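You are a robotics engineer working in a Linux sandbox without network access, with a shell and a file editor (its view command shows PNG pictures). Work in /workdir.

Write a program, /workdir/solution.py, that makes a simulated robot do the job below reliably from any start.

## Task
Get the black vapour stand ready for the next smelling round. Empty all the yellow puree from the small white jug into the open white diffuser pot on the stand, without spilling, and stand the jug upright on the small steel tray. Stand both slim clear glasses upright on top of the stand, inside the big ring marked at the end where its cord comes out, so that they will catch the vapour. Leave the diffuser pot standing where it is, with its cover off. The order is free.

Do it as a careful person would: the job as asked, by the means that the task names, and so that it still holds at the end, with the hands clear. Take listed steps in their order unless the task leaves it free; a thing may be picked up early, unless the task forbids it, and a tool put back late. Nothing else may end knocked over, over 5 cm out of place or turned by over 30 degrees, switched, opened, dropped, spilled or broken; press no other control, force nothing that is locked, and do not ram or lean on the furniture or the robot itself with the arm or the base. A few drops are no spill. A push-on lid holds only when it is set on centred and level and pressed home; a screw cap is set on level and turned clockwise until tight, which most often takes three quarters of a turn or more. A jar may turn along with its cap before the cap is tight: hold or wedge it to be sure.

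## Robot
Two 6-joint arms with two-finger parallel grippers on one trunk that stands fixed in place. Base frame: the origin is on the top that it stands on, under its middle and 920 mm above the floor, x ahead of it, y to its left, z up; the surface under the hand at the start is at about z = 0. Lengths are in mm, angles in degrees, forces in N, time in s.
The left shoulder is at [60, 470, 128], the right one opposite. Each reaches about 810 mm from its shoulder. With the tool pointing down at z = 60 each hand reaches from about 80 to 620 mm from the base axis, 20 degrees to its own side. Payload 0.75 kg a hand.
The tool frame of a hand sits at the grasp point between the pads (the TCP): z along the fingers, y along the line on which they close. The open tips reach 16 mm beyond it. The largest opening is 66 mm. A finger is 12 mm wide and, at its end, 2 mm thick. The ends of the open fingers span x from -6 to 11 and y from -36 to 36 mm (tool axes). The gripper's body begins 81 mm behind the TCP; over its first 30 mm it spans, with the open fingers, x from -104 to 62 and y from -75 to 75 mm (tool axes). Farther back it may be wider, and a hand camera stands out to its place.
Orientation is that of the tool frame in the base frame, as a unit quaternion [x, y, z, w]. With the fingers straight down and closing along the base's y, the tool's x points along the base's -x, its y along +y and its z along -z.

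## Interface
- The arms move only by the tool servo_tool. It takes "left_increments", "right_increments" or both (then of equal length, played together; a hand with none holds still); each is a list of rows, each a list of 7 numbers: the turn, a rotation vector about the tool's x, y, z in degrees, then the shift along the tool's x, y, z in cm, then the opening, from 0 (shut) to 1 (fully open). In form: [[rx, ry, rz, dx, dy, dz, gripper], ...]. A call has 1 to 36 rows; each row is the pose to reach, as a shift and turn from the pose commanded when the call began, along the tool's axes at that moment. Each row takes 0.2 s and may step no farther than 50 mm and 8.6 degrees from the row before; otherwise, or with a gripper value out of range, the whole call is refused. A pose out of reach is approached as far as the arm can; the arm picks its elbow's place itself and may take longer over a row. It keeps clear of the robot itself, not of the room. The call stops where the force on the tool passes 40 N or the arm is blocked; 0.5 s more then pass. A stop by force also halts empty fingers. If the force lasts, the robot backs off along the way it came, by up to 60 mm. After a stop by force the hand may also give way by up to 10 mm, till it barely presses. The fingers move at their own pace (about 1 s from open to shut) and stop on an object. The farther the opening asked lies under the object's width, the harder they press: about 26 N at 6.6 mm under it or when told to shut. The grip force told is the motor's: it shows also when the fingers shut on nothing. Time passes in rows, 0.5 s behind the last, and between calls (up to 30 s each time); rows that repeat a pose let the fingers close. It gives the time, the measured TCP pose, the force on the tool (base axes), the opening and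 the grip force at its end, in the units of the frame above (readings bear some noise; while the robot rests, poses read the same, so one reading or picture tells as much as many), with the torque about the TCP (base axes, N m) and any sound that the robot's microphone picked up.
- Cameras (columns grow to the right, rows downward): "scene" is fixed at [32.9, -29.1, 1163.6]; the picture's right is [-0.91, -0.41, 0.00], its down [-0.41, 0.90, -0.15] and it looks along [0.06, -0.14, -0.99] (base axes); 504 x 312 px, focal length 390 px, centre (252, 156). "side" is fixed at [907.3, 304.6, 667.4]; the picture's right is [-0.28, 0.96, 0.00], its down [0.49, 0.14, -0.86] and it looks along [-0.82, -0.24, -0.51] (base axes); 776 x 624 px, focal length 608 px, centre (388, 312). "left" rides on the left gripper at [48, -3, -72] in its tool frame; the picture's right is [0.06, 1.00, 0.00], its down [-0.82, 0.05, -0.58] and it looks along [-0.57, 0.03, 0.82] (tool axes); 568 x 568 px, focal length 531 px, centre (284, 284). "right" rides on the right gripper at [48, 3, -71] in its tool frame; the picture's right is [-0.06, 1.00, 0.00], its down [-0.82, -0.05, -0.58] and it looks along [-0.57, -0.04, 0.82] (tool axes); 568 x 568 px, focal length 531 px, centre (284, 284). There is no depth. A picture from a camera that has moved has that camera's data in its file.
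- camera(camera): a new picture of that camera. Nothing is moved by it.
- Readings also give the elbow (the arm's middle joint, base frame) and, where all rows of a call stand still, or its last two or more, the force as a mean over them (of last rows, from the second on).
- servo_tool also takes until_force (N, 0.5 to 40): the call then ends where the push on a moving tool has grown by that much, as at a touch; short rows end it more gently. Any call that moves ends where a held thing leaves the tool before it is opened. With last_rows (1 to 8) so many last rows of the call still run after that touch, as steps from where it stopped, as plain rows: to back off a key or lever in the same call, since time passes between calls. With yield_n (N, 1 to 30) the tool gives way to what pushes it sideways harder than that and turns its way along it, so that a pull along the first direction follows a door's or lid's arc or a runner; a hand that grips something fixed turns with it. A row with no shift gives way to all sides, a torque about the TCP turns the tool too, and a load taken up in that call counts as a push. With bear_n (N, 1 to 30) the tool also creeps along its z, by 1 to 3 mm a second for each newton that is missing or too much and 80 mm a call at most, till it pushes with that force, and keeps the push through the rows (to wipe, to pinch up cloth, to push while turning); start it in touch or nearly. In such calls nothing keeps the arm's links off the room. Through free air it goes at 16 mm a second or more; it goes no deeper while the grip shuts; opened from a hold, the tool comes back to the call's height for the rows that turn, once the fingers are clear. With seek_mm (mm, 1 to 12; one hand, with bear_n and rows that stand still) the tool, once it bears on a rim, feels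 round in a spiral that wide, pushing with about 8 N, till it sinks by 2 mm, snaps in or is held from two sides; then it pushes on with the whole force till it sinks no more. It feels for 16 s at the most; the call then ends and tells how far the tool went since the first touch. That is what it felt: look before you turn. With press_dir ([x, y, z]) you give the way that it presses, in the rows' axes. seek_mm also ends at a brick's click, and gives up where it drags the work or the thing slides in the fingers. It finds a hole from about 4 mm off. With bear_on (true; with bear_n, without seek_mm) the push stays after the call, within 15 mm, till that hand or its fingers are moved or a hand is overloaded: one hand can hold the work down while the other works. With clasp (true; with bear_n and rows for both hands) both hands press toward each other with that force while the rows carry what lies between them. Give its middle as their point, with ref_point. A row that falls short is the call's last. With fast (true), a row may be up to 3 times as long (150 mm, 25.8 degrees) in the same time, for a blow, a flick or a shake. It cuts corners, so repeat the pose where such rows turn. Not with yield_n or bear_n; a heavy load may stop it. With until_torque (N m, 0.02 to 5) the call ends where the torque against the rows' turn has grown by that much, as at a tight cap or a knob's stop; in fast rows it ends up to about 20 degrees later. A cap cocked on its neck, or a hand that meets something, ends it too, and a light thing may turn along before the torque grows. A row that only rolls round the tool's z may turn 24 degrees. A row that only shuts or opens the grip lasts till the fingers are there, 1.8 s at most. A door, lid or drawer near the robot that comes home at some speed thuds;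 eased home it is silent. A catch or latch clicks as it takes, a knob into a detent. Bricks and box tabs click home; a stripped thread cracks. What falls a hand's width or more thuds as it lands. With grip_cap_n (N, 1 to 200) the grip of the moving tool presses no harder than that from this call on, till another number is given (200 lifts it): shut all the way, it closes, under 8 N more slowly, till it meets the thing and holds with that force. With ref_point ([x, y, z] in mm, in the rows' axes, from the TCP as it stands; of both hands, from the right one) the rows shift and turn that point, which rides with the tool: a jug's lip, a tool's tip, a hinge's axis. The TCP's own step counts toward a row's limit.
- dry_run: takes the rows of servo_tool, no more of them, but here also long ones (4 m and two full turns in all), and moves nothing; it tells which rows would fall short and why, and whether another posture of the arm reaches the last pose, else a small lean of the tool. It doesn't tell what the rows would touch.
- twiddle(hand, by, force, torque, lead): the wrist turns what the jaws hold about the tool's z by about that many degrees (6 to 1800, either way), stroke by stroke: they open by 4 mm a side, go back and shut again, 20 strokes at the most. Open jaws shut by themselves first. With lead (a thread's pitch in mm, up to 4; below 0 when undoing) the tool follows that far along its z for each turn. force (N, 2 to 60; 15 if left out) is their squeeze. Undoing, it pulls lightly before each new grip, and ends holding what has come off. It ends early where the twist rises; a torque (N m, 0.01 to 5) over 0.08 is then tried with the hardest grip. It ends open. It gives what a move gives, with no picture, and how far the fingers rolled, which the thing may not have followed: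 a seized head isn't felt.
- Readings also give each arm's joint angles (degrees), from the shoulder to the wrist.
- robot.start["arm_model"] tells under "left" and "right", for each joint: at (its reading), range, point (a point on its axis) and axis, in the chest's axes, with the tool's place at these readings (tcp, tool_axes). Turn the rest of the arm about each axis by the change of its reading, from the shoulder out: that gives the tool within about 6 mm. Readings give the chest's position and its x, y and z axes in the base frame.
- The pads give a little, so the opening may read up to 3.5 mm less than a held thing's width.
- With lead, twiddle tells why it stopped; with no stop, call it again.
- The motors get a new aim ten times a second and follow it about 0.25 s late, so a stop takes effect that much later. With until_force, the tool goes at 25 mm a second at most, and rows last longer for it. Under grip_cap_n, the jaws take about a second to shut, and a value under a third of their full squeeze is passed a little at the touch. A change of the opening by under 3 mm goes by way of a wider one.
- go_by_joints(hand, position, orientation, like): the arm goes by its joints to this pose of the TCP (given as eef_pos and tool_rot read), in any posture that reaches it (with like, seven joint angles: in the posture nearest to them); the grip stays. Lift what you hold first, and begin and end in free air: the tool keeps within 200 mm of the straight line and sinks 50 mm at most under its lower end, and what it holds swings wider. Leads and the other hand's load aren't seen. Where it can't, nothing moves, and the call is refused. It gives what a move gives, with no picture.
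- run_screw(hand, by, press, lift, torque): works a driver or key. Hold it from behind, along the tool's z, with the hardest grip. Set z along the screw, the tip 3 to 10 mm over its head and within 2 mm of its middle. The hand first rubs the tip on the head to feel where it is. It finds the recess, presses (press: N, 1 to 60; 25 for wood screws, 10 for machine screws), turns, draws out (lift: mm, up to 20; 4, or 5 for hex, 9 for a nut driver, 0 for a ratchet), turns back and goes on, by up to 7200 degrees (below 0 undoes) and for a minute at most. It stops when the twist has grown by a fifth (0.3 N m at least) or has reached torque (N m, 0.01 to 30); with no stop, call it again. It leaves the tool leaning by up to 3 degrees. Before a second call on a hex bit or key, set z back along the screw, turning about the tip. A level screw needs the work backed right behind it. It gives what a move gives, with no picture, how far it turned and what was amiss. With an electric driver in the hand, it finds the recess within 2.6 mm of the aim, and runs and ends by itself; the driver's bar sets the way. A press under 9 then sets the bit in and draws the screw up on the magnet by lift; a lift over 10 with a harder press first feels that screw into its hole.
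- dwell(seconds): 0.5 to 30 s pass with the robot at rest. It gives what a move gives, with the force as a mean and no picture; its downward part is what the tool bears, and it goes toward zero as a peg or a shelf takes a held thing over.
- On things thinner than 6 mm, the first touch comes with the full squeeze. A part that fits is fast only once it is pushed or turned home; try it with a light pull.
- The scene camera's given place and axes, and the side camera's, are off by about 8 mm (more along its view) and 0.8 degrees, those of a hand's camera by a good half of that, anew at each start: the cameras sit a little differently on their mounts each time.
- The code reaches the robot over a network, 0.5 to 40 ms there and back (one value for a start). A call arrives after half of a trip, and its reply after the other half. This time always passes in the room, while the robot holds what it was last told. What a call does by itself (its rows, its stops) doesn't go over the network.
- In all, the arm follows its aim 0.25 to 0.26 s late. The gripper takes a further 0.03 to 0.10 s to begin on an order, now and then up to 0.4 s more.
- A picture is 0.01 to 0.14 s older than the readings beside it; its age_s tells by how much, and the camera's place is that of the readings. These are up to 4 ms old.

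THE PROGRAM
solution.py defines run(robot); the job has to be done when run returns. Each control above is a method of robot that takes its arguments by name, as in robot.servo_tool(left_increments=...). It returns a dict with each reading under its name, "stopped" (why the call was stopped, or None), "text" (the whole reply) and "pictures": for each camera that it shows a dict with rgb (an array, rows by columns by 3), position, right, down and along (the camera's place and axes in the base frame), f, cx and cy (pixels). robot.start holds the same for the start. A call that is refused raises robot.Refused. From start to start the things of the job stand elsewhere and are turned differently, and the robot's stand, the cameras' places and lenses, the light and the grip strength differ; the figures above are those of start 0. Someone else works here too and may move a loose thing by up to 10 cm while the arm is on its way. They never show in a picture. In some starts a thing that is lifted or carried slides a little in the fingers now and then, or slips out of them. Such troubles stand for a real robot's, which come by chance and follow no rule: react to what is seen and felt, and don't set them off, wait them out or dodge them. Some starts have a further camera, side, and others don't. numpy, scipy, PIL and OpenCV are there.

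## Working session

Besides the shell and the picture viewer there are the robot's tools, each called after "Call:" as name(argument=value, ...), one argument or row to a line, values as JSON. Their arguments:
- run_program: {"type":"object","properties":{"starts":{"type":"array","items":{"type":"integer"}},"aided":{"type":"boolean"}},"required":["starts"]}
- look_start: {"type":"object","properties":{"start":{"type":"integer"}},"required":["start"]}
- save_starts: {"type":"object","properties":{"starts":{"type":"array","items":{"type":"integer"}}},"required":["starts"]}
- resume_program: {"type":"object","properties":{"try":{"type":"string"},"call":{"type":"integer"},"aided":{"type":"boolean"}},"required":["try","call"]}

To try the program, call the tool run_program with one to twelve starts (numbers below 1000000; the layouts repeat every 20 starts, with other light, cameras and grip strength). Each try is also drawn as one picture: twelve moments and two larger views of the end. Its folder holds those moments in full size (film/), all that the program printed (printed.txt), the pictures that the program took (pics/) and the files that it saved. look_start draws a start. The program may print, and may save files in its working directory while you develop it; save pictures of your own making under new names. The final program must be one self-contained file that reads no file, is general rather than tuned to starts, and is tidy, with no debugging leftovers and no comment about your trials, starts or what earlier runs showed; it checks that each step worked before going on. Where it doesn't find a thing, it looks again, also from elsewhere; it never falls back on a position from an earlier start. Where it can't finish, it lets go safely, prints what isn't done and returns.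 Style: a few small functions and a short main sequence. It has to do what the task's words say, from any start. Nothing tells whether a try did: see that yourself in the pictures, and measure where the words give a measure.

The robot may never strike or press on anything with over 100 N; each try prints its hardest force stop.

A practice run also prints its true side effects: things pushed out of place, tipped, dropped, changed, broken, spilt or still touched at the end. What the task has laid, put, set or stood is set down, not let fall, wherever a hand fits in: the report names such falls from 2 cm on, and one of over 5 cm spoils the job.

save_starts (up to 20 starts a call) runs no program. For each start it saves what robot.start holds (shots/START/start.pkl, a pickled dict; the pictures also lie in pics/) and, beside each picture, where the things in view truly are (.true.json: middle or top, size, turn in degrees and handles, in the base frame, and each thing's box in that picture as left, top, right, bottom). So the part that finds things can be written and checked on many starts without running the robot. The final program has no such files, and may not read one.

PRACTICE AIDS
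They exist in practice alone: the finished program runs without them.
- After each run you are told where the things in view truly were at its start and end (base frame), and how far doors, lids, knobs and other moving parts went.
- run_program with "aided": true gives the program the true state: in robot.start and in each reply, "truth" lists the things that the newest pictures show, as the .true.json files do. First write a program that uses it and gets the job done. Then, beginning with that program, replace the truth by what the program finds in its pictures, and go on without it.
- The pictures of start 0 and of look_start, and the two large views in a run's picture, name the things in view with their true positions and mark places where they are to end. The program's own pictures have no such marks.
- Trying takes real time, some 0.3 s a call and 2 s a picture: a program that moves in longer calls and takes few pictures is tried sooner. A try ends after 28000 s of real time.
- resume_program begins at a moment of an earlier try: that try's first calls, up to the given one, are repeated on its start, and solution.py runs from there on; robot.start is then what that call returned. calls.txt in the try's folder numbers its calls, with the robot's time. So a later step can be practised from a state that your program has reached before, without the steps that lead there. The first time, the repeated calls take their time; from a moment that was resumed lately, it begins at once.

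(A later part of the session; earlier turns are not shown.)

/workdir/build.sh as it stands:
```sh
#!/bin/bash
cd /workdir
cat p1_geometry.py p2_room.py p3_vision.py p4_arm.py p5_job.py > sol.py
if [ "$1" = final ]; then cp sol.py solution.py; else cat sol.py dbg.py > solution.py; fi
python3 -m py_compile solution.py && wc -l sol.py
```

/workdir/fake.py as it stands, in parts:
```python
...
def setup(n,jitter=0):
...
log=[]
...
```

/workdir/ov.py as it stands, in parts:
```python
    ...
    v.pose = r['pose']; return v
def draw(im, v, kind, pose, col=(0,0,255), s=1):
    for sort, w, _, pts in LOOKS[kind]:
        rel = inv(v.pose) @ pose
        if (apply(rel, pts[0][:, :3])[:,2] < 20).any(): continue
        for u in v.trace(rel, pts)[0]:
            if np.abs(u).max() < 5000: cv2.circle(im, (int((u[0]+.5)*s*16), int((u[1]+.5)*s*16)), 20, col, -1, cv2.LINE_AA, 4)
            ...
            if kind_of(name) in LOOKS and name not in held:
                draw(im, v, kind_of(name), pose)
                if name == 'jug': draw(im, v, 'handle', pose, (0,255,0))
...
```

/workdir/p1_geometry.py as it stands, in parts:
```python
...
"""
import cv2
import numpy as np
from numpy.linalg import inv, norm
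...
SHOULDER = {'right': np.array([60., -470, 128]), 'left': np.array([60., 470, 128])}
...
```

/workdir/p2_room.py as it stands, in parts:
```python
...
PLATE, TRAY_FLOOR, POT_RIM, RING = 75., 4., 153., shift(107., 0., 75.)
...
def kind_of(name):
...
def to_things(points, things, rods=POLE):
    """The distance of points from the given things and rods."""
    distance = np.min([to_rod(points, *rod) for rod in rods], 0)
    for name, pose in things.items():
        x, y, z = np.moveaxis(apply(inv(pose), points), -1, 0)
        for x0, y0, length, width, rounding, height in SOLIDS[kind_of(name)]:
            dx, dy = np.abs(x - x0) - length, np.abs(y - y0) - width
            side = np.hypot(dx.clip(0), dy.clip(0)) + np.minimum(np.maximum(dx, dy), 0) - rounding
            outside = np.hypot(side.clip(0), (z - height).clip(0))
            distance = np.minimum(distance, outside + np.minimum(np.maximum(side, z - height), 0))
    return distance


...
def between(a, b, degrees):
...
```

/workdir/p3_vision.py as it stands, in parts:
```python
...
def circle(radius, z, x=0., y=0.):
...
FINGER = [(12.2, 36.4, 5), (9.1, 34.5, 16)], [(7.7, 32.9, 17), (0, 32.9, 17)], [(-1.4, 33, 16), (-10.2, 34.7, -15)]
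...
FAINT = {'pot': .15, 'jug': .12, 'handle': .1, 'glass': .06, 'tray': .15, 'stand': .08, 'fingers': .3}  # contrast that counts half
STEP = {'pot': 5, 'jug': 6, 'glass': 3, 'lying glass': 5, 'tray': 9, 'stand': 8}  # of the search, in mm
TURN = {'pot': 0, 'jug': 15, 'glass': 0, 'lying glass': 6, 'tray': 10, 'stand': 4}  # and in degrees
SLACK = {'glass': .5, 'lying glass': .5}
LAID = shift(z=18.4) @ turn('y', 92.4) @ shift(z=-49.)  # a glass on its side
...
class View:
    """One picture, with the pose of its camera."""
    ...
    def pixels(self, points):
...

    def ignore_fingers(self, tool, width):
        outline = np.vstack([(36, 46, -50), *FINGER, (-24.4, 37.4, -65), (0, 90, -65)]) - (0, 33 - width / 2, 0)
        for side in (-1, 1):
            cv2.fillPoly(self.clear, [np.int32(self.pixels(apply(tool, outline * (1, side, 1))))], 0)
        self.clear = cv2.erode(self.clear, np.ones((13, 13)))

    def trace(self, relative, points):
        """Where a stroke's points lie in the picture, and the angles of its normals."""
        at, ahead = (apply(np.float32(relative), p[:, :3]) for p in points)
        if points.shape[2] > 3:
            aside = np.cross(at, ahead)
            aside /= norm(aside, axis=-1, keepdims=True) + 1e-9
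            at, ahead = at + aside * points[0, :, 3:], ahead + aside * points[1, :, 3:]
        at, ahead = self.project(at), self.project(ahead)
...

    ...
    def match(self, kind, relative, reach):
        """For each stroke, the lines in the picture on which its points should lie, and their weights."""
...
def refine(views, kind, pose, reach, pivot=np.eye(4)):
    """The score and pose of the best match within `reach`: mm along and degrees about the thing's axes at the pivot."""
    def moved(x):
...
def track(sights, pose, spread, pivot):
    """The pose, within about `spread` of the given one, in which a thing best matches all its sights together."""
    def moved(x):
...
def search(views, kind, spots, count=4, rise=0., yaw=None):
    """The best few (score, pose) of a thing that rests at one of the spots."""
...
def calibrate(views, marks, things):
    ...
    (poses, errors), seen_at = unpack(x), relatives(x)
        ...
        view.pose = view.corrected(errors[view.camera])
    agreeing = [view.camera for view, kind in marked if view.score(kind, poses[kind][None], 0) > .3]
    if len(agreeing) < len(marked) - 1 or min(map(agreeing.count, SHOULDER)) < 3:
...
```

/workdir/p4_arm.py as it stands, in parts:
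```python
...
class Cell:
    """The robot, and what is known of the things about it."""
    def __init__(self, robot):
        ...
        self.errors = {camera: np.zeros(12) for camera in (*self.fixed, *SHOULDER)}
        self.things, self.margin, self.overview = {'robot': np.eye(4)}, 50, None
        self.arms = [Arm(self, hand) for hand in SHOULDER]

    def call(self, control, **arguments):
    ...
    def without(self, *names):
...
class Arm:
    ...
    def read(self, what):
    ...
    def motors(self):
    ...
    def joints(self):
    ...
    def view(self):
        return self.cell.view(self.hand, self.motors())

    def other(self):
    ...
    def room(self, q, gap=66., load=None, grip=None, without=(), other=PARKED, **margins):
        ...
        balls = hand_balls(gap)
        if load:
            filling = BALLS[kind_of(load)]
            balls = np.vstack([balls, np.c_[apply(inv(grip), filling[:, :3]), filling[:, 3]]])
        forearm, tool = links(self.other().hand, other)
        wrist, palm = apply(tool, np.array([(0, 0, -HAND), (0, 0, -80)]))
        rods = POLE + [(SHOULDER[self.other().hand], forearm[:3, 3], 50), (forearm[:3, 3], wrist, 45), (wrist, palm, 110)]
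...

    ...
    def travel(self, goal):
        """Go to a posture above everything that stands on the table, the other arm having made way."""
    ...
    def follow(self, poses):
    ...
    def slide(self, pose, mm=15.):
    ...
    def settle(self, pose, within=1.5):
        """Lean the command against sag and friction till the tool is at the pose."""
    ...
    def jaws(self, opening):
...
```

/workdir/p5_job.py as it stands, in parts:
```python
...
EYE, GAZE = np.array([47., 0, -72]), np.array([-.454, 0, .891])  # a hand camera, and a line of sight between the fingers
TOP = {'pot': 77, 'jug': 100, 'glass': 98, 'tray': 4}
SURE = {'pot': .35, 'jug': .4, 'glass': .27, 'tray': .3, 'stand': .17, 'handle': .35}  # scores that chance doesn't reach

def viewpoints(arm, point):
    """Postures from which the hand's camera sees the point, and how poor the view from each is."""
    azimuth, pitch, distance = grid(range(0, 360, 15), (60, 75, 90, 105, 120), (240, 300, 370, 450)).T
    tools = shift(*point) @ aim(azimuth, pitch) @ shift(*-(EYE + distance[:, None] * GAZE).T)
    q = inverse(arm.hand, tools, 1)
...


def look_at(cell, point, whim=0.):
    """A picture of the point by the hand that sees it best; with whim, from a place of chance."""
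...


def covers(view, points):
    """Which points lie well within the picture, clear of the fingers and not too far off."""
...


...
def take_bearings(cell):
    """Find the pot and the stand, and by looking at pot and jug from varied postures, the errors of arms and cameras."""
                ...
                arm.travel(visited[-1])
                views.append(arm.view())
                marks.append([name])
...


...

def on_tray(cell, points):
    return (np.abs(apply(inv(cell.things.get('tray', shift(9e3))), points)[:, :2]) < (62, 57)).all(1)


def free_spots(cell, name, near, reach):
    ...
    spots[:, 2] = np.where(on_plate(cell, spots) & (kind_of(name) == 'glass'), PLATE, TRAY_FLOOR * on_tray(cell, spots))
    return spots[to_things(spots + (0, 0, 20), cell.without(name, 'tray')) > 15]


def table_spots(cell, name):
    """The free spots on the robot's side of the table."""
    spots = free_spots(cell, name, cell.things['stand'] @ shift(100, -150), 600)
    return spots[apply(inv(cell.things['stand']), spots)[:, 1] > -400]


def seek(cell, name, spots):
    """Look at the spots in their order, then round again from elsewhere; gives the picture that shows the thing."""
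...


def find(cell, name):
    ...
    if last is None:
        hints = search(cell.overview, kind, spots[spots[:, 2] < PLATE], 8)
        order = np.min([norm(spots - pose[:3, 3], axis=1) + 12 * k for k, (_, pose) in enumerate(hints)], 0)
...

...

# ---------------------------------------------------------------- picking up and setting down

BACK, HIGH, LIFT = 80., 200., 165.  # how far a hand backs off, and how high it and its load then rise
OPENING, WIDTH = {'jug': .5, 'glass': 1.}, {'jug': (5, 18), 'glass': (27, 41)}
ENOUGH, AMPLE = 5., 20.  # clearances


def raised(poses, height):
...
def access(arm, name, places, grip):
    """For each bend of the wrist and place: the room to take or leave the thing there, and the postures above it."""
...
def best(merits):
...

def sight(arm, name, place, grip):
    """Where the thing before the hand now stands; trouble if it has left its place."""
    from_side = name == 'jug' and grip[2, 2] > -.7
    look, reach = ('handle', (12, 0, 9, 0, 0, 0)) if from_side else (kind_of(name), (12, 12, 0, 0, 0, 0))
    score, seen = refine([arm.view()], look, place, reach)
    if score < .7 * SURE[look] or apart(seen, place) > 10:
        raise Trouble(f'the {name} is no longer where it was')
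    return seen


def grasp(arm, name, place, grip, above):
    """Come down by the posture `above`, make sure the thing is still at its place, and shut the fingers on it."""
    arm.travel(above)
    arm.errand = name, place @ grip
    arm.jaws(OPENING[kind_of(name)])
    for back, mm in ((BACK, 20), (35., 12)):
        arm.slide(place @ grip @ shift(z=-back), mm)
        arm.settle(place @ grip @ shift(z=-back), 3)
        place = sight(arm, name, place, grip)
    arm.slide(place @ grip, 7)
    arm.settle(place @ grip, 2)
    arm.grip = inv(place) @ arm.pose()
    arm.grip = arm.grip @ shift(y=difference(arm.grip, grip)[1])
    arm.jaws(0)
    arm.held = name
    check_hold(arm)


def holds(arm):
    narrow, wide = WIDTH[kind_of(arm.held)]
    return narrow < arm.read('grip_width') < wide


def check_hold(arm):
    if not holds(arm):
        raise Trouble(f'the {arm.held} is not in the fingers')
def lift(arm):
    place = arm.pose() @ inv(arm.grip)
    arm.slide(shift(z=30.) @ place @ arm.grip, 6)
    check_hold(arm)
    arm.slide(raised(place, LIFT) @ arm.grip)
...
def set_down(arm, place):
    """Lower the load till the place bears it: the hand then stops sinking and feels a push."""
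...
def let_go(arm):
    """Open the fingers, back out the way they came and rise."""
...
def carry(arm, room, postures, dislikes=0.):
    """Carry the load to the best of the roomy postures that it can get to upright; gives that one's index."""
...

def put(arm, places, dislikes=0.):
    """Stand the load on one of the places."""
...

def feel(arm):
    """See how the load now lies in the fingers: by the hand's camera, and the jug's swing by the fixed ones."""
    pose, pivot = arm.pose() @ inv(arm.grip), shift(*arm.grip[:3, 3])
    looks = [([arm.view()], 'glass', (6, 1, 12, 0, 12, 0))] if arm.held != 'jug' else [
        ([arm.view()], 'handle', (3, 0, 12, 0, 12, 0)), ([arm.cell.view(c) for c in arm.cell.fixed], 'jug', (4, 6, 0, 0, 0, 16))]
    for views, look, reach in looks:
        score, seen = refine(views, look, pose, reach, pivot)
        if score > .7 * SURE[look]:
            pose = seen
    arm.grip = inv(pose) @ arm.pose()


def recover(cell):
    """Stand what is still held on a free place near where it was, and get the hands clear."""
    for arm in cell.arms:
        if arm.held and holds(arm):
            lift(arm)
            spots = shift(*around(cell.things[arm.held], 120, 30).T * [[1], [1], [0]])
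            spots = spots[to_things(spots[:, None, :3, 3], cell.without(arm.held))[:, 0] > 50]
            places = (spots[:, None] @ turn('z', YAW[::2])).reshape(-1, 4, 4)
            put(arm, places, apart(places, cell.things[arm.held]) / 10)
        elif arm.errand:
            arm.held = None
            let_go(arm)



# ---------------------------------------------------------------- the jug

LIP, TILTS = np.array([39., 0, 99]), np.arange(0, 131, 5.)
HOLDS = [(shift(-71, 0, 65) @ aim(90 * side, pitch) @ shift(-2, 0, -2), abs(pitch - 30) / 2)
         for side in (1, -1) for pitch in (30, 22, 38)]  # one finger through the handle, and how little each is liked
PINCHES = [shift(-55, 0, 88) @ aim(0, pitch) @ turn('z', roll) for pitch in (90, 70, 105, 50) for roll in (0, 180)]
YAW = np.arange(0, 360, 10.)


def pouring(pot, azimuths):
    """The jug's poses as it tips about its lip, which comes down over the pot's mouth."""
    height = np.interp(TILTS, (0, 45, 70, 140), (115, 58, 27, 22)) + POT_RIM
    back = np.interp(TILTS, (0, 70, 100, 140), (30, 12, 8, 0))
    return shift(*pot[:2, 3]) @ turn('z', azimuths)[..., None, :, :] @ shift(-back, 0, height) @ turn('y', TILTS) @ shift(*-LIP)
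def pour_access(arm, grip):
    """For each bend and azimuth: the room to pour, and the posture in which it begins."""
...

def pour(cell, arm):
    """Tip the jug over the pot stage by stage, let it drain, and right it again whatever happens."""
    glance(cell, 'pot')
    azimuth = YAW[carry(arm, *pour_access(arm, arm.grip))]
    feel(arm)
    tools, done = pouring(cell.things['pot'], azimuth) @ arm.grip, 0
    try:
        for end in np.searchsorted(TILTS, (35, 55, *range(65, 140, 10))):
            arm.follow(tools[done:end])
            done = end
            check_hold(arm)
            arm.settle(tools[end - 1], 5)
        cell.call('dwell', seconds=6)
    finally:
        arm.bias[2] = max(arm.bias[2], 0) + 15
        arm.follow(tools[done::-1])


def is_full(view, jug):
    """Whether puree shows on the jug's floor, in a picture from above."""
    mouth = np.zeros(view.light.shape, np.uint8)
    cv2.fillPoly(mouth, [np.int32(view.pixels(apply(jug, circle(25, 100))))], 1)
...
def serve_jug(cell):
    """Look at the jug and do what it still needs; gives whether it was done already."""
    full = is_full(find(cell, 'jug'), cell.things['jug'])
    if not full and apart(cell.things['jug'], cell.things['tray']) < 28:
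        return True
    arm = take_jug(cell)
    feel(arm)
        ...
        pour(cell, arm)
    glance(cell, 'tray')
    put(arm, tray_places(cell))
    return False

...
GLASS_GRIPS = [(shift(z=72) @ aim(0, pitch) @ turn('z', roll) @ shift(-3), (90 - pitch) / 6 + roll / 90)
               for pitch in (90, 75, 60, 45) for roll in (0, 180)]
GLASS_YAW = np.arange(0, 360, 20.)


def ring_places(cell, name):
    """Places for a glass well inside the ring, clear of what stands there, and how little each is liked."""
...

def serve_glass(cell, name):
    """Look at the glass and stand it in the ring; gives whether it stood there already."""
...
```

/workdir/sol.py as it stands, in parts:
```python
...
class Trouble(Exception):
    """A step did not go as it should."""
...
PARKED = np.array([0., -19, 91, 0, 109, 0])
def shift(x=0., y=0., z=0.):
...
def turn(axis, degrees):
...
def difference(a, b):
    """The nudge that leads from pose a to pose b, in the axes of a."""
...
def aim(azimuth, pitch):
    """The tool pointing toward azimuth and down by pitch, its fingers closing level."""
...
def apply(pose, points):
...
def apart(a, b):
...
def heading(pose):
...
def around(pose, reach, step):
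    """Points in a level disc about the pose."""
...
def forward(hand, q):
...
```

```bash
cd /workdir && python3 - <<'E'
def sub(s,a,b,new):
    i=s.index(a); j=s.index(b,i) if b else len(s)
    return s[:i]+new+s[j:]
s=open('p3_vision.py').read()
s=s.replace("poses[kind][None], 0) > .3]","poses[kind][None], 1.5) > .35]").replace("'lying glass': 5,","'lying glass': 6,")
open('p3_vision.py','w').write(s)

s=open('p2_room.py').read()
s=s.replace("""            outside = np.hypot(side.clip(0), (z - height).clip(0))
""","""            outside = np.hypot(side.clip(0), np.maximum(z - height, -z - 20).clip(0))
""")
open('p2_room.py','w').write(s)

s=open('p4_arm.py').read()
s=s.replace("""        return self.cell.view(self.hand, self.motors())
""","""        view = self.cell.view(self.hand, self.motors())
        view.ignore_fingers(self.pose(), self.read('grip_width'))
        return view
""")
s=s.replace("""            if load:
                upright = (forward(self.hand, q) @ inv(grip))[..., 2, 2] > np.cos(np.radians(30))
                free = np.where(upright, free, -99)
            return free
""","""            if load == 'jug':
                free[(forward(self.hand, q) @ inv(grip))[..., 2, 2] < np.cos(np.radians(30))] = -99
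            return free
""")
open('p4_arm.py','w').write(s)

s=open('p5_job.py').read()
s=sub(s,"SURE =","\n\n\ndef viewpoints","""SURE = {'pot': .35, 'jug': .4, 'glass': .45, 'lying glass': .42, 'tray': .3, 'stand': .17,
        'handle': .35, 'top handle': .35}  # scores that chance hardly reaches""")
s=sub(s,"def look_at(","def covers(",'''def look_at(cell, point, unlike=()):
    """A picture of the point by the hand that sees it best, and from elsewhere than the places `unlike`."""
    options = []
    for arm in cell.arms:
        q, costs = viewpoints(arm, point)
        costs += np.abs(q - arm.joints()).max(1) / 100 + cell.random.random(len(q)) / 2
        for eye in unlike:
            costs += (130 - apart(forward(arm.hand, q) @ shift(*EYE), eye)).clip(0) / 25
        options += [(cost, arm, posture) for cost, posture in zip(costs, q)]
    if options:
        _, arm, posture = min(options, key=lambda option: option[0])
        arm.travel(posture)
        return arm.view()


''')
s=s.replace("views.append(arm.view())","views.append(cell.view(arm.hand, arm.motors()))")
s=sub(s,"def seek(","# ---------------------------------------------------------------- picking",'''def is_standing(pose):
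    return pose[2, 2] > .5


def recognise(view, looks, spots):
    """The best match at the spots: its score in terms of a sure one, and its pose."""
    matches = []
    for look in looks:
        _, thinned = np.unique((spots - spots[0] + .5) // STEP[look], axis=0, return_index=True)
        score, pose = search([view], look, spots[thinned])[0]
        matches.append((score / SURE[look], pose))
        if matches[-1][0] > 1.3:
            break
    return max(matches, key=lambda match: match[0])


def examine(cell, name, looks, view, spots):
    """The thing's pose and a picture of it, if it is at one of the spots; in doubt a second picture has to agree."""
    kind = kind_of(name)
    sureness, pose = recognise(view, looks, spots)
    if sureness > 1.3 and is_standing(pose) and norm(pose[:3, 3] - spots[0]) < 40:
        return pose, view
    if sureness > .8:
        middle = pose if is_standing(pose) else pose @ inv(LAID)
        view = look_at(cell, middle[:3, 3] + (0, 0, TOP[kind] if is_standing(pose) else 20), [view.pose])
        again, seen = recognise(view, looks, around(middle, 30, STEP[kind])) if view else (0, pose)
        if again + sureness > 2 and apart(seen, pose) < 10:
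            return seen, view


def seek(cell, name, looks, spots):
    """Look at the spots in their order, starting over from elsewhere and going farther each time."""
    top, eyes = (0, 0, TOP[kind_of(name)]), []
    for pictures in (3, 8, 30):
        left, earlier = spots, list(eyes)
        while len(left) and len(eyes) < len(earlier) + pictures:
            view, seen = look_at(cell, left[0] + top, earlier), norm(left - left[0], axis=1) < 40
            if view:
                eyes.append(view.pose)
                seen |= covers(view, left + top)
                found = examine(cell, name, looks, view, left[seen])
                if found:
                    return found
            left = left[~seen]
    raise Trouble(f'the {name} was not seen')


def find(cell, name):
    """Find a thing, from where it last was outward, else where the fixed cameras suggest; gives a picture of it."""
    kind, last = kind_of(name), cell.things.pop(name, None)
    spots = table_spots(cell, name)
    if last is None:
        hints = search([cell.view(camera) for camera in cell.fixed], kind, spots[spots[:, 2] < PLATE], 8)
        order = np.min([norm(spots - pose[:3, 3], axis=1) + 12 * k for k, (_, pose) in enumerate(hints)], 0)
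    else:
        order = norm(spots[:, :2] - last[:2, 3], axis=1)
    looks = [kind] + ['lying glass'] * (kind == 'glass' and name in cell.handled)
    cell.things[name], view = seek(cell, name, looks, spots[order.argsort()])
    return view


def glance(cell, name):
    """Follow a big thing with the fixed cameras; gives whether it has been moved."""
    kind, last = kind_of(name), cell.things[name]
    views = [cell.view(camera) for camera in cell.fixed]
    score, pose = search(views, kind, around(last, 130, STEP[kind]))[0]
    if apart(pose, last) > 8 and score > max(.9 * SURE[kind], refine(views, kind, last, (4, 4, 0, 0, 0, 0))[0] + .08):
        cell.things[name] = pose
    return apart(cell.things[name], last) > 0


''')
s=s.replace("search([cell.view(camera) for camera in cell.fixed], kind, spots[spots","search(cell.overview, kind, spots[spots")
s=sub(s,"def sight(","def holds(",'''def sight(arm, name, place, grip):
    """Where the thing before the hand now is; trouble if it has left its place."""
    look, reach, pivot = 'glass', (12, 12, 0, 0, 0, 0), np.eye(4)
    if not is_standing(place):
        look, reach, pivot = 'lying glass', (6, 12, 0, 0, 0, 6), inv(LAID)
    elif name == 'jug':
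        look, reach = ('handle', (12, 0, 9, 0, 0, 0)) if grip[2, 2] > -.7 else ('top handle', (6, 12, 0, 0, 0, 0))
    score, seen = refine([arm.view()], look, place, reach, pivot)
    if score < .7 * SURE[look] or apart(seen, place) > 11:
        raise Trouble(f'the {name} is not seen where it was')
    return seen


def grasp(arm, name, place, grip, above):
    """Come down by the posture `above`, make sure the thing is still at its place, and shut the fingers on it."""
    arm.travel(above)
    if name == 'jug' and glance(arm.cell, name):
        raise Trouble('the jug has been moved')
    arm.errand = name, place @ grip
    arm.cell.handled.add(name)
    arm.jaws(OPENING[kind_of(name)])
    for back, mm in ((BACK, 20), (35., 12)):
        arm.slide(place @ grip @ shift(z=-back), mm)
        arm.settle(place @ grip @ shift(z=-back), 3)
        place = sight(arm, name, place, grip)
    arm.slide(place @ grip, 7)
    arm.settle(place @ grip, 2)
    arm.grip = inv(place) @ arm.pose()
    arm.grip = arm.grip @ shift(y=difference(arm.grip, grip)[1])
    arm.jaws(0)
    arm.held = name
    check_hold(arm)


''')
s=s.replace("""        place = arm.pose() @ inv(arm.grip)
        arm.cell.things[name], tool = shift(*place[:3, 3]) @ turn('z', heading(place)), arm.pose()
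""","""        arm.cell.things[name], tool = arm.pose() @ inv(arm.grip), arm.pose()
""")
s=sub(s,"def put(","# ---------------------------------------------------------------- the jug",'''def feel(arm):
    """See how the load now lies in the fingers; gives whether it has shifted much."""
    pose, pivot = arm.pose() @ inv(arm.grip), shift(*arm.grip[:3, 3])
    if arm.held == 'jug':
        witnesses = [(arm.cell.view(camera), 'held jug') for camera in arm.cell.fixed]
        seen = track(witnesses + [(arm.view(), 'held handle')], pose, np.array([1.5, 3, 6, 12, 6, 6]), pivot)
    else:
        witnesses = [(arm.view(), 'glass')]
        seen = track(witnesses, pose, np.array([3, 1, 6, 1, 7, 1]), pivot)
    if max(view.score(look, seen[None], .5) for view, look in witnesses) < .33:
        return False
    arm.grip = inv(seen) @ arm.pose()
    return np.abs(difference(pose @ pivot, seen @ pivot)).max() > 7


def bring(arm, options):
    """Carry the load to the best of the options, choosing anew if it has shifted on the way."""
    for _ in range(3):
        choice = carry(arm, *options())
        if not feel(arm):
            break
    return choice


def put(arm, places, dislikes=0.):
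    """Set the load down on one of the places. A jug that has rolled in the fingers may land leaning, and rights itself."""
    leans = np.array([0., -9, 9, -18, 18] if arm.held == 'jug' else [0.])
    dislikes = (np.zeros((len(places), 1)) + np.reshape(dislikes, (-1, 1)) + np.abs(leans) / 1.5).ravel()
    places = (places[:, None] @ shift(z=np.abs(leans) / 2) @ turn('x', leans)).reshape(-1, 4, 4)
    set_down(arm, places[bring(arm, lambda: (*access(arm, arm.held, places, arm.grip)[::2], dislikes))])
    let_go(arm)


def spare_places(cell, name, near, rest=np.eye(4)):
    """Free places on the table about `near`, and how little each is liked."""
    spots = around(shift(*near[:2, 3]), 250, 40)
    spots = spots[(to_things(spots, cell.without(name)) > 60) & on_table(cell, spots)]
    places = (shift(*spots.T)[:, None] @ turn('z', YAW[::3])).reshape(-1, 4, 4)
    return places @ rest, apart(places, near) / 20 + 8 * cell.random.random(len(places))


def recover(cell):
    """Set what is still held down on a free place near where it was, and get the hands clear."""
    for arm in cell.arms:
        if arm.held and holds(arm):
            lift(arm)
            was = cell.things[arm.held]
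            put(arm, *spare_places(cell, arm.held, was, np.eye(4) if is_standing(was) else LAID))
        elif arm.errand:
            let_go(arm)


''')
s=s.replace("""def on_tray(""","""def on_table(cell, points):
    return apply(inv(cell.things['stand']), points)[:, 1] > -400


def on_tray(""").replace("spots[apply(inv(cell.things['stand']), spots)[:, 1] > -400]","spots[on_table(cell, spots)]")
s=s.replace("""shift(-2, 0, -2), abs(pitch - 30) / 2)
         for side in (1, -1) for pitch in (30, 22, 38)]""","""shift(-2, 0, 1), abs(pitch - 17) / 2)
         for side in (1, -1) for pitch in (16, 23, 30, 38)]""")
s=s.replace("YAW = np.arange(0, 360, 10.)\n","").replace("ENOUGH, AMPLE = 5., 20.  # clearances\n","ENOUGH, AMPLE = 5., 20.  # clearances\nYAW = np.arange(0, 360, 10.)\n")
s=s.replace("(115, 58, 27, 22)","(130, 60, 27, 22)").replace("(30, 12, 8, 0)","(36, 12, 8, 0)")
s=sub(s,"def pour(cell","def is_full",'''def pour(cell, arm):
    """Tip the jug over the pot stage by stage, let it drain, and right it again whatever happens."""
    azimuth, done = YAW[bring(arm, lambda: pour_access(arm, arm.grip))], 0
    if glance(cell, 'pot'):
        azimuth = YAW[bring(arm, lambda: pour_access(arm, arm.grip))]
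    jugs = pouring(cell.things['pot'], azimuth)
    try:
        for end in np.searchsorted(TILTS, (5, 30, 50, *range(65, 140, 10))):
            arm.follow(jugs[done:end] @ arm.grip)
            done = end
            check_hold(arm)
            if TILTS[end - 1] in (45, 60):
                feel(arm)
            arm.settle(jugs[end - 1] @ arm.grip, 5)
        cell.call('dwell', seconds=6)
    finally:
        arm.bias[2] = max(arm.bias[2], 0) + 15
        arm.follow(jugs[done::-1] @ arm.grip)


''')
s=s.replace("""    if not full and apart(cell.things['jug'], cell.things['tray']) < 28:
""","""    glance(cell, 'tray')
    if not full and apart(cell.things['jug'], cell.things['tray']) < 28:
""")
s=sub(s,"GLASS_YAW = ","def ring_places",'''LYING_GRIPS = [(shift(-6, 0, z) @ aim(0, pitch) @ turn('z', roll), abs(pitch - 40) / 5)
               for z, pitch in ((60, 40), (60, 55), (60, 25), (49, 0), (30, -30)) for roll in (0, 180)]
GLASS_YAW = np.arange(0, 360, 20.)


''')
s=sub(s,"def serve_glass(",None,'''def move_glass(cell, name, places, dislikes):
    """Bring the glass to one of the places by the best arm and grip; gives False if there is none."""
    glass, options = cell.things[name], []
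    picks, grips = (glass @ turn('z', GLASS_YAW), GLASS_GRIPS) if is_standing(glass) else (glass[None], LYING_GRIPS)
    for arm in cell.arms:
        for grip, dislike in grips:
            room, above, _ = access(arm, name, picks, grip)
            if room.max() > ENOUGH and AMPLE - dislike > max([option[0] for option in options], default=-99):
                later = access(arm, name, places, grip)[0]
                later = np.where(later > ENOUGH, later.clip(max=AMPLE) - dislikes, -999).max(1, initial=-999)
                merit = (room.clip(max=AMPLE) + later[:, None]) / 2 - dislike - np.abs(above[..., [3, 5]]).sum(-1) / 100
                merit = np.where(room > ENOUGH, merit + cell.random.random(), -999)
                options.append((merit.max(), arm, grip, picks[best(merit)[1]], above[best(merit)]))
    merit, arm, grip, pick, above = max(options, key=lambda option: option[0], default=[-999] * 5)
    if merit > -99:
        grasp(arm, name, pick, grip, above)
        lift(arm)
        put(arm, places, dislikes)
    return merit > -99


def serve_glass(cell, name):
    """Look at the glass and stand it in the ring, or else somewhere handier; gives whether it stood there already."""
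    find(cell, name)
    glass, ring = cell.things[name], cell.things['stand'] @ RING
    if is_standing(glass) and apart(glass, ring) < 78 and glass[2, 3] > PLATE / 2:
        return True
    if not (move_glass(cell, name, *ring_places(cell, name)) or move_glass(cell, name, *spare_places(cell, name, ring))
            or move_glass(cell, name, *spare_places(cell, name, ring, LAID))):
        raise Trouble(f'no hand can take the {name}')
    return False


# ---------------------------------------------------------------- the job

GLASSES = 'first glass', 'second glass'
GOALS = [('empty the jug and stand it on the tray', serve_jug)] + [
    (f'stand the {name} in the ring', serve_glass, name) for name in GLASSES]


def survey(cell):
    if not cell.overview:
        take_bearings(cell)
    for name in ('tray', 'jug', *GLASSES):
        if name not in cell.things:
            find(cell, name)
    return True


def park(cell):
    for arm in cell.arms:
        arm.travel(PARKED)
    return True


def achieve(cell, goal, step, *arguments):
    """Repeat a step till it reports that its goal is met, getting out of any trouble in between."""
    for _ in range(5):
        try:
            recover(cell)
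            if step(cell, *arguments):
                return True
        except Trouble as trouble:
            print(f'{goal}: {trouble}')
    return False


def run(robot):
    cell, undone = Cell(robot), [goal[0] for goal in GOALS]
    if achieve(cell, 'find the things', survey):
        for _ in ('do', 'check'):
            undone = [goal[0] for goal in GOALS if not achieve(cell, *goal)]
    if not achieve(cell, 'get the hands clear', park):
        undone.append('get the hands clear')
    print('Not done: ' + '; '.join(undone) if undone else 'All done.')
''')
open('p5_job.py','w').write(s)
s=open('p4_arm.py').read()
s=s.replace("self.things, self.margin, self.overview = {'robot': np.eye(4)}, 50, None","self.things, self.handled, self.margin, self.overview = {'robot': np.eye(4)}, set(), 50, None")
open('p4_arm.py','w').write(s)
E
./build.sh; cat fake.py
```

```text
1242 sol.py
"""Kinematic stand-in for planning tests."""
import sys,time,sol
from sol import *
from dev import start
from lay import layout
np.set_printoptions(precision=0,suppress=True,linewidth=200)
class Fake:
    class Refused(Exception): pass
    def __init__(s,n):
        s.start=dict(start(n)); s.r=dict(s.start); s.calls=0; s.q={h:np.delete(s.r[h+'_joint angles'],2) for h in SHOULDER}; s.path=0
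    def put(s,h,q):
        s.path+=np.abs(q-s.q[h]).max(); s.q[h]=q; T=forward(h,q); s.r=dict(s.r); s.calls+=1
        s.r.update({h+'_joint angles':np.insert(q,2,0),h+'_eef_pos':T[:3,3],h+'_tool_rot':Rotation.from_matrix(T[:3,:3]).as_quat(),'stopped':None}); return s.r
    def go_by_joints(s,hand,position,orientation,like): return s.put(hand,np.delete(like,2))
    def dwell(s,seconds): return s.r
    def servo_tool(s,**k):
        h=[h for h in SHOULDER if h+'_increments' in k][0]; rows=np.array(k[h+'_increments']); T=forward(h,s.q[h])@nudge(np.c_[rows[:,3:6]*10,rows[:,:3]])
        q=inverse(h,T,np.sign(s.q[h][4]))
        if not ((q>LOWEST)&(q<HIGHEST)).all(): print('   LIMIT',q[[0,-1]])
        return s.put(h,q[-1])
def setup(n,jitter=0):
    r=Fake(n); c=Cell(r); o=layout(n); c.margin=25; rng=np.random.default_rng(n)
    c.things.update({'stand':o['stand'],'pot':o['pot'],'tray':o['tray'],'jug':o['jug'],'first glass':o['glass1'],'second glass':o['glass2']})
    if jitter:
        name=['jug','first glass','second glass','tray','jug'][(n//20)%5]
        for _ in range(100):
            a=rng.uniform(0,7); P=shift(np.cos(a)*jitter,np.sin(a)*jitter)@c.things[name]
            pts=apply(P,np.array({'jug':[(0,0,5),(-40,0,50)],'tray':[(0,0,5)],'glass':[(0,0,5)]}[kind_of(name)],float))
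            if to_things(pts,c.without(name)).min()>{'jug':50,'tray':95,'glass':35}[kind_of(name)] and apply(inv(o['stand']),pts)[0,1]>-330: c.things[name]=P; break
    return r,c
log=[]
sol.check_hold=lambda a:None; sol.feel=lambda a:None; sol.sight=lambda a,n,p,g:p; sol.is_full=lambda *a:True; sol.holds=lambda a:True; sol.glance=lambda *a:False; sol.find=lambda *a:None; sol.refine=lambda v,k,p,*a:(1,p); Arm.view=lambda s:None
def _down(arm,place): arm.errand=arm.held,place@arm.grip; arm.slide(place@arm.grip); log.append('put r%.0f q%s'%(apart(place,arm.cell.things['stand']@RING),arm.joints()[3:]))
sol.set_down=_down
_g=sol.grasp
def _grasp(arm,name,place,grip,above): _g(arm,name,place,grip,above); log.append('| %s %s p%.0f c%.0f q%s'%(arm.hand[0],name[:3],np.degrees(np.arcsin(-grip[2,2])),arm.room(arm.joints()[None],66*OPENING[kind_of(name)],without=[name])[0],arm.joints()[3:]))
sol.grasp=_grasp
if __name__=='__main__':
  for n in eval(sys.argv[1]):
    r,c=setup(n%40,0) if len(sys.argv)<3 else setup(n,float(sys.argv[2])); log.clear(); t0=time.time()
    try:
        serve_jug(c)
        for g in('first glass','second glass'): serve_glass(c,g)
        for a in c.arms: a.travel(PARKED)
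    except Trouble as e: log.append('TROUBLE %s'%e)
    print(n,*log,'calls',r.calls,'%.0fs'%(time.time()-t0))
```

```bash
cd /workdir && python3 - <<'E'
def sub(s,a,b,new):
    i=s.index(a); j=s.index(b,i) if b else len(s)
    return s[:i]+new+s[j:]
s=open('p3_vision.py').read()
s=sub(s,"    def ignore_fingers","    def trace(",'''    def ignore(self, outline):
        """Take no evidence from the part of the picture within the outline's points."""
        corners = np.int32(self.pixels(outline))
        cv2.polylines(cv2.fillPoly(self.clear, [corners], 0), [corners], True, 0, 12 if self.camera in SHOULDER else 1)

''')
open('p3_vision.py','w').write(s)
s=open('p4_arm.py').read()
s=s.replace("""        view.ignore_fingers(self.pose(), self.read('grip_width'))
""","""        finger = np.vstack([(36, 46, -50), *FINGER, (-24.4, 37.4, -65), (0, 90, -65)]) + (0, self.read('grip_width') / 2 - 33, 0)
        for side in (-1, 1):
            view.ignore(apply(self.pose(), finger * (1, side, 1)))
""")
open('p4_arm.py','w').write(s)
s=open('p5_job.py').read()
s=s.replace("""    views = [cell.view(camera) for camera in cell.fixed]
    score, pose = search(views, kind, around(last, 130""","""    views = [cell.view(camera) for camera in cell.fixed]
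    for view, arm in product(views, cell.arms):
        if arm.held:
            view.ignore(apply(arm.pose() @ inv(arm.grip), circle(42, 100)))
    score, pose = search(views, kind, around(last, 130""")
s=s.replace("""    return spots[to_things(spots + (0, 0, 20), cell.without(name, 'tray')) > 15]""","""    return spots[to_things(spots + (0, 0, 20), cell.without(name, 'tray', 'jug' if name == 'tray' else name)) > 15]""")
s=s.replace("""    glance(cell, 'tray')
    if not full and""","""    if 'tray' not in cell.things or glance(cell, 'tray'):
        find(cell, 'tray')
    if not full and""")
s=s.replace("""    full = is_full(find(cell, 'jug'), cell.things['jug'])
    if 'tray' not in cell.things or glance(cell, 'tray'):
        find(cell, 'tray')
""","""    if 'tray' not in cell.things or glance(cell, 'tray'):
        find(cell, 'tray')
    full = is_full(find(cell, 'jug'), cell.things['jug'])
""")
open('p5_job.py','w').write(s)
s=open('p1_geometry.py').read()
s=s.replace("import cv2\n","from itertools import product\n\nimport cv2\n")
open('p1_geometry.py','w').write(s)
s=open('fake.py').read()
s=s.replace("""if __name__""","""def lay_down(c,n):
    rng=np.random.default_rng(n); name=GLASSES[n%2]
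    for _ in range(200):
        P=shift(*rng.normal(0,50,2))@c.things[name]@turn('z',rng.uniform(0,360))
        if to_things(apply(P,np.array([(-40,0,18),(0,0,18),(40,0,18.)])),c.without(name)).min()>19: c.things[name]=P@LAID; return name
if __name__=='__main__' and sys.argv[-1]=='lying':
  for n in eval(sys.argv[1]):
    r,c=setup(n%40,0); log.clear(); t0=time.time(); c.things['jug']=shift(*c.things['tray'][:2,3],4); name=lay_down(c,n)
    log.append('gap %.0f'%(to_things(apply(c.things[name],upright(10,49,90.)),c.without(name)).min()-19))
    try:
        for k in range(5):
            if serve_glass(c,name): break
        else: log.append('NOT DONE')
    except Trouble as e: log.append('TROUBLE %s'%e)
    print(n,*log,'%.0fs'%(time.time()-t0))
elif __name__""").replace("log.append('put r%.0f q%s'%(apart(place,arm.cell.things['stand']@RING),arm.joints()[3:]))","log.append('put r%.0f t%.0f'%(apart(place,arm.cell.things['stand']@RING),np.degrees(np.arccos(place[2,2].clip(-1,1)))))").replace("c%.0f q%s'","c%.0f'").replace("without=[name])[0],arm.joints()[3:]))","without=[name])[0]))")
open('fake.py','w').write(s)
for f in ('gset.py','t11.py','t12.py'):
    pass
s=open('ov.py').read()
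s=s.replace("def draw(","""def _ig(view,tool,w):
    finger = np.vstack([(36, 46, -50), *FINGER, (-24.4, 37.4, -65), (0, 90, -65)]) + (0, w / 2 - 33, 0)
    for side in (-1, 1): view.ignore(apply(tool, finger * (1, side, 1)))
View.ignore_fingers=_ig
def draw(""").replace("draw(im, v, kind_of(name), pose)","draw(im, v, kind_of(name) if pose[2,2]>.5 or 'glass' not in name else 'lying glass', pose)")
open('ov.py','w').write(s)
E
./build.sh; export OMP_NUM_THREADS=1; (python3 fake.py 'range(20)' > v/a.txt 2>&1 & python3 fake.py 'range(24)' lying > v/b.txt 2>&1; wait); cat v/a.txt v/b.txt
```

```text
1249 sol.py
0 | r jug p90 c71 | r jug p23 c35 put r234 t0 | r fir p90 c20 put r50 t0 | l sec p75 c44 put r72 t0 calls 90 5s
1 | r jug p16 c26 put r373 t0 | l fir p90 c24 put r50 t0 | l sec p75 c55 put r50 t0 calls 83 5s
2 | r jug p16 c26 put r261 t0 | l fir p90 c29 put r50 t0 | l sec p90 c55 put r62 t0 calls 75 5s
3 | r jug p90 c71 | r jug p16 c26 put r281 t0 | l fir p90 c23 put r50 t0 | l sec p90 c55 put r50 t0 calls 95 11s
4 | r jug p16 c23 put r236 t0 | l fir p90 c10 put r50 t0 | l sec p90 c36 put r50 t0 calls 80 14s
5 | r jug p30 c47 put r303 t0 | l fir p90 c29 put r50 t0 | l sec p90 c24 put r50 t0 calls 78 7s
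6 | r jug p16 c14 put r246 t0 | r fir p90 c22 put r72 t0 | l sec p90 c24 put r72 t0 calls 78 5s
7 | l jug p90 c35 | l jug p16 c22 put r300 t0 | l fir p90 c21 put r50 t0 | l sec p90 c24 put r30 t0 calls 105 14s
8 | r jug p90 c71 | r jug p23 c36 put r258 t0 | l fir p90 c36 put r50 t0 | l sec p90 c55 put r50 t0 calls 91 8s
9 | r jug p90 c68 | r jug p23 c20 put r289 t0 | r fir p75 c23 put r50 t0 | l sec p75 c22 put r72 t0 calls 86 10s
10 | r jug p90 c62 | r jug p16 c22 put r246 t0 | l fir p90 c20 put r72 t0 | l sec p90 c48 put r72 t0 calls 90 10s
11 | r jug p16 c26 put r262 t0 | l fir p90 c21 put r50 t0 | l sec p75 c16 put r50 t0 calls 76 8s
12 | r jug p30 c33 put r315 t0 | l fir p90 c25 put r50 t0 | l sec p90 c21 put r50 t0 calls 74 7s
13 | r jug p90 c30 | r jug p16 c26 put r347 t9 | r fir p90 c32 put r50 t0 | r sec p90 c20 put r50 t0 calls 96 10s
14 | r jug p16 c26 put r269 t0 | l fir p90 c22 put r50 t0 | l sec p90 c54 put r72 t0 calls 76 5s
15 | r jug p16 c26 put r272 t0 | l fir p90 c17 put r50 t0 | l sec p75 c42 put r50 t0 calls 75 7s
16 | r jug p23 c29 put r246 t0 | l fir p90 c23 put r50 t0 | l sec p90 c28 put r50 t0 calls 76 6s
17 | r jug p30 c45 put r210 t0 | l fir p90 c23 put r50 t0 | l sec p90 c22 put r72 t0 calls 76 5s
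18 | r jug p16 c18 put r343 t0 | l fir p90 c31 put r50 t0 | l sec p90 c55 put r72 t0 calls 74 5s
19 | r jug p16 c26 put r295 t0 | r fir p90 c28 put r62 t0 | l sec p90 c26 put r50 t0 calls 89 8s
0 gap 20 TROUBLE no hand can take the first glass 0s
1 gap 54 | l sec p25 c7 put r72 t0 2s
2 gap 29 | l fir p-30 c7 put r231 t92 | l fir p-30 c8 put r231 t92 | l fir p-30 c8 put r231 t92 | l fir p-30 c8 put r235 t92 | l fir p-0 c8 put r72 t0 NOT DONE 5s
3 gap 71 | l sec p40 c11 put r30 t0 5s
4 gap 28 | r fir p-0 c7 put r250 t92 | l fir p25 c7 put r50 t0 7s
5 gap 72 | l sec p40 c11 put r50 t0 5s
6 gap 5 TROUBLE no hand can take the first glass 0s
7 gap 43 | l sec p-0 c8 put r72 t0 2s
8 gap 51 TROUBLE no hand can take the first glass 1s
9 gap 28 | l sec p40 c11 put r72 t0 2s
10 gap 24 | r fir p-0 c8 put r72 t0 1s
11 gap -0 TROUBLE no hand can take the second glass 0s
12 gap 44 | l fir p25 c7 put r62 t0 3s
13 gap 18 | r sec p-0 c8 put r72 t0 3s
14 gap 63 | l fir p-0 c8 put r258 t92 | l fir p-0 c8 put r258 t92 | l fir p-0 c7 put r258 t92 | l fir p-0 c7 put r258 t92 | l fir p-0 c7 put r258 t92 NOT DONE 10s
15 gap 86 | l sec p40 c11 put r50 t0 4s
16 gap 25 | l fir p25 c7 put r50 t0 4s
17 gap 34 | l sec p40 c11 put r50 t0 5s
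18 gap 41 | l fir p-0 c6 put r167 t92 | l fir p-0 c7 put r161 t92 | l fir p-0 c8 put r161 t92 | l fir p-0 c7 put r169 t92 | l fir p-0 c7 put r169 t92 NOT DONE 8s
19 gap 27 | l sec p25 c9 put r62 t0 3s
20 gap 11 TROUBLE no hand can take the first glass 1s
21 gap 46 | l sec p-30 c8 put r225 t92 | r sec p40 c7 put r62 t0 6s
22 gap 65 | l fir p25 c7 put r50 t0 3s
23 gap 23 | l sec p-0 c7 put r266 t92 | l sec p-0 c7 put r234 t92 | l sec p-0 c7 put r234 t92 | l sec p-0 c7 put r234 t92 | l sec p-0 c7 put r219 t92 NOT DONE 13s
```

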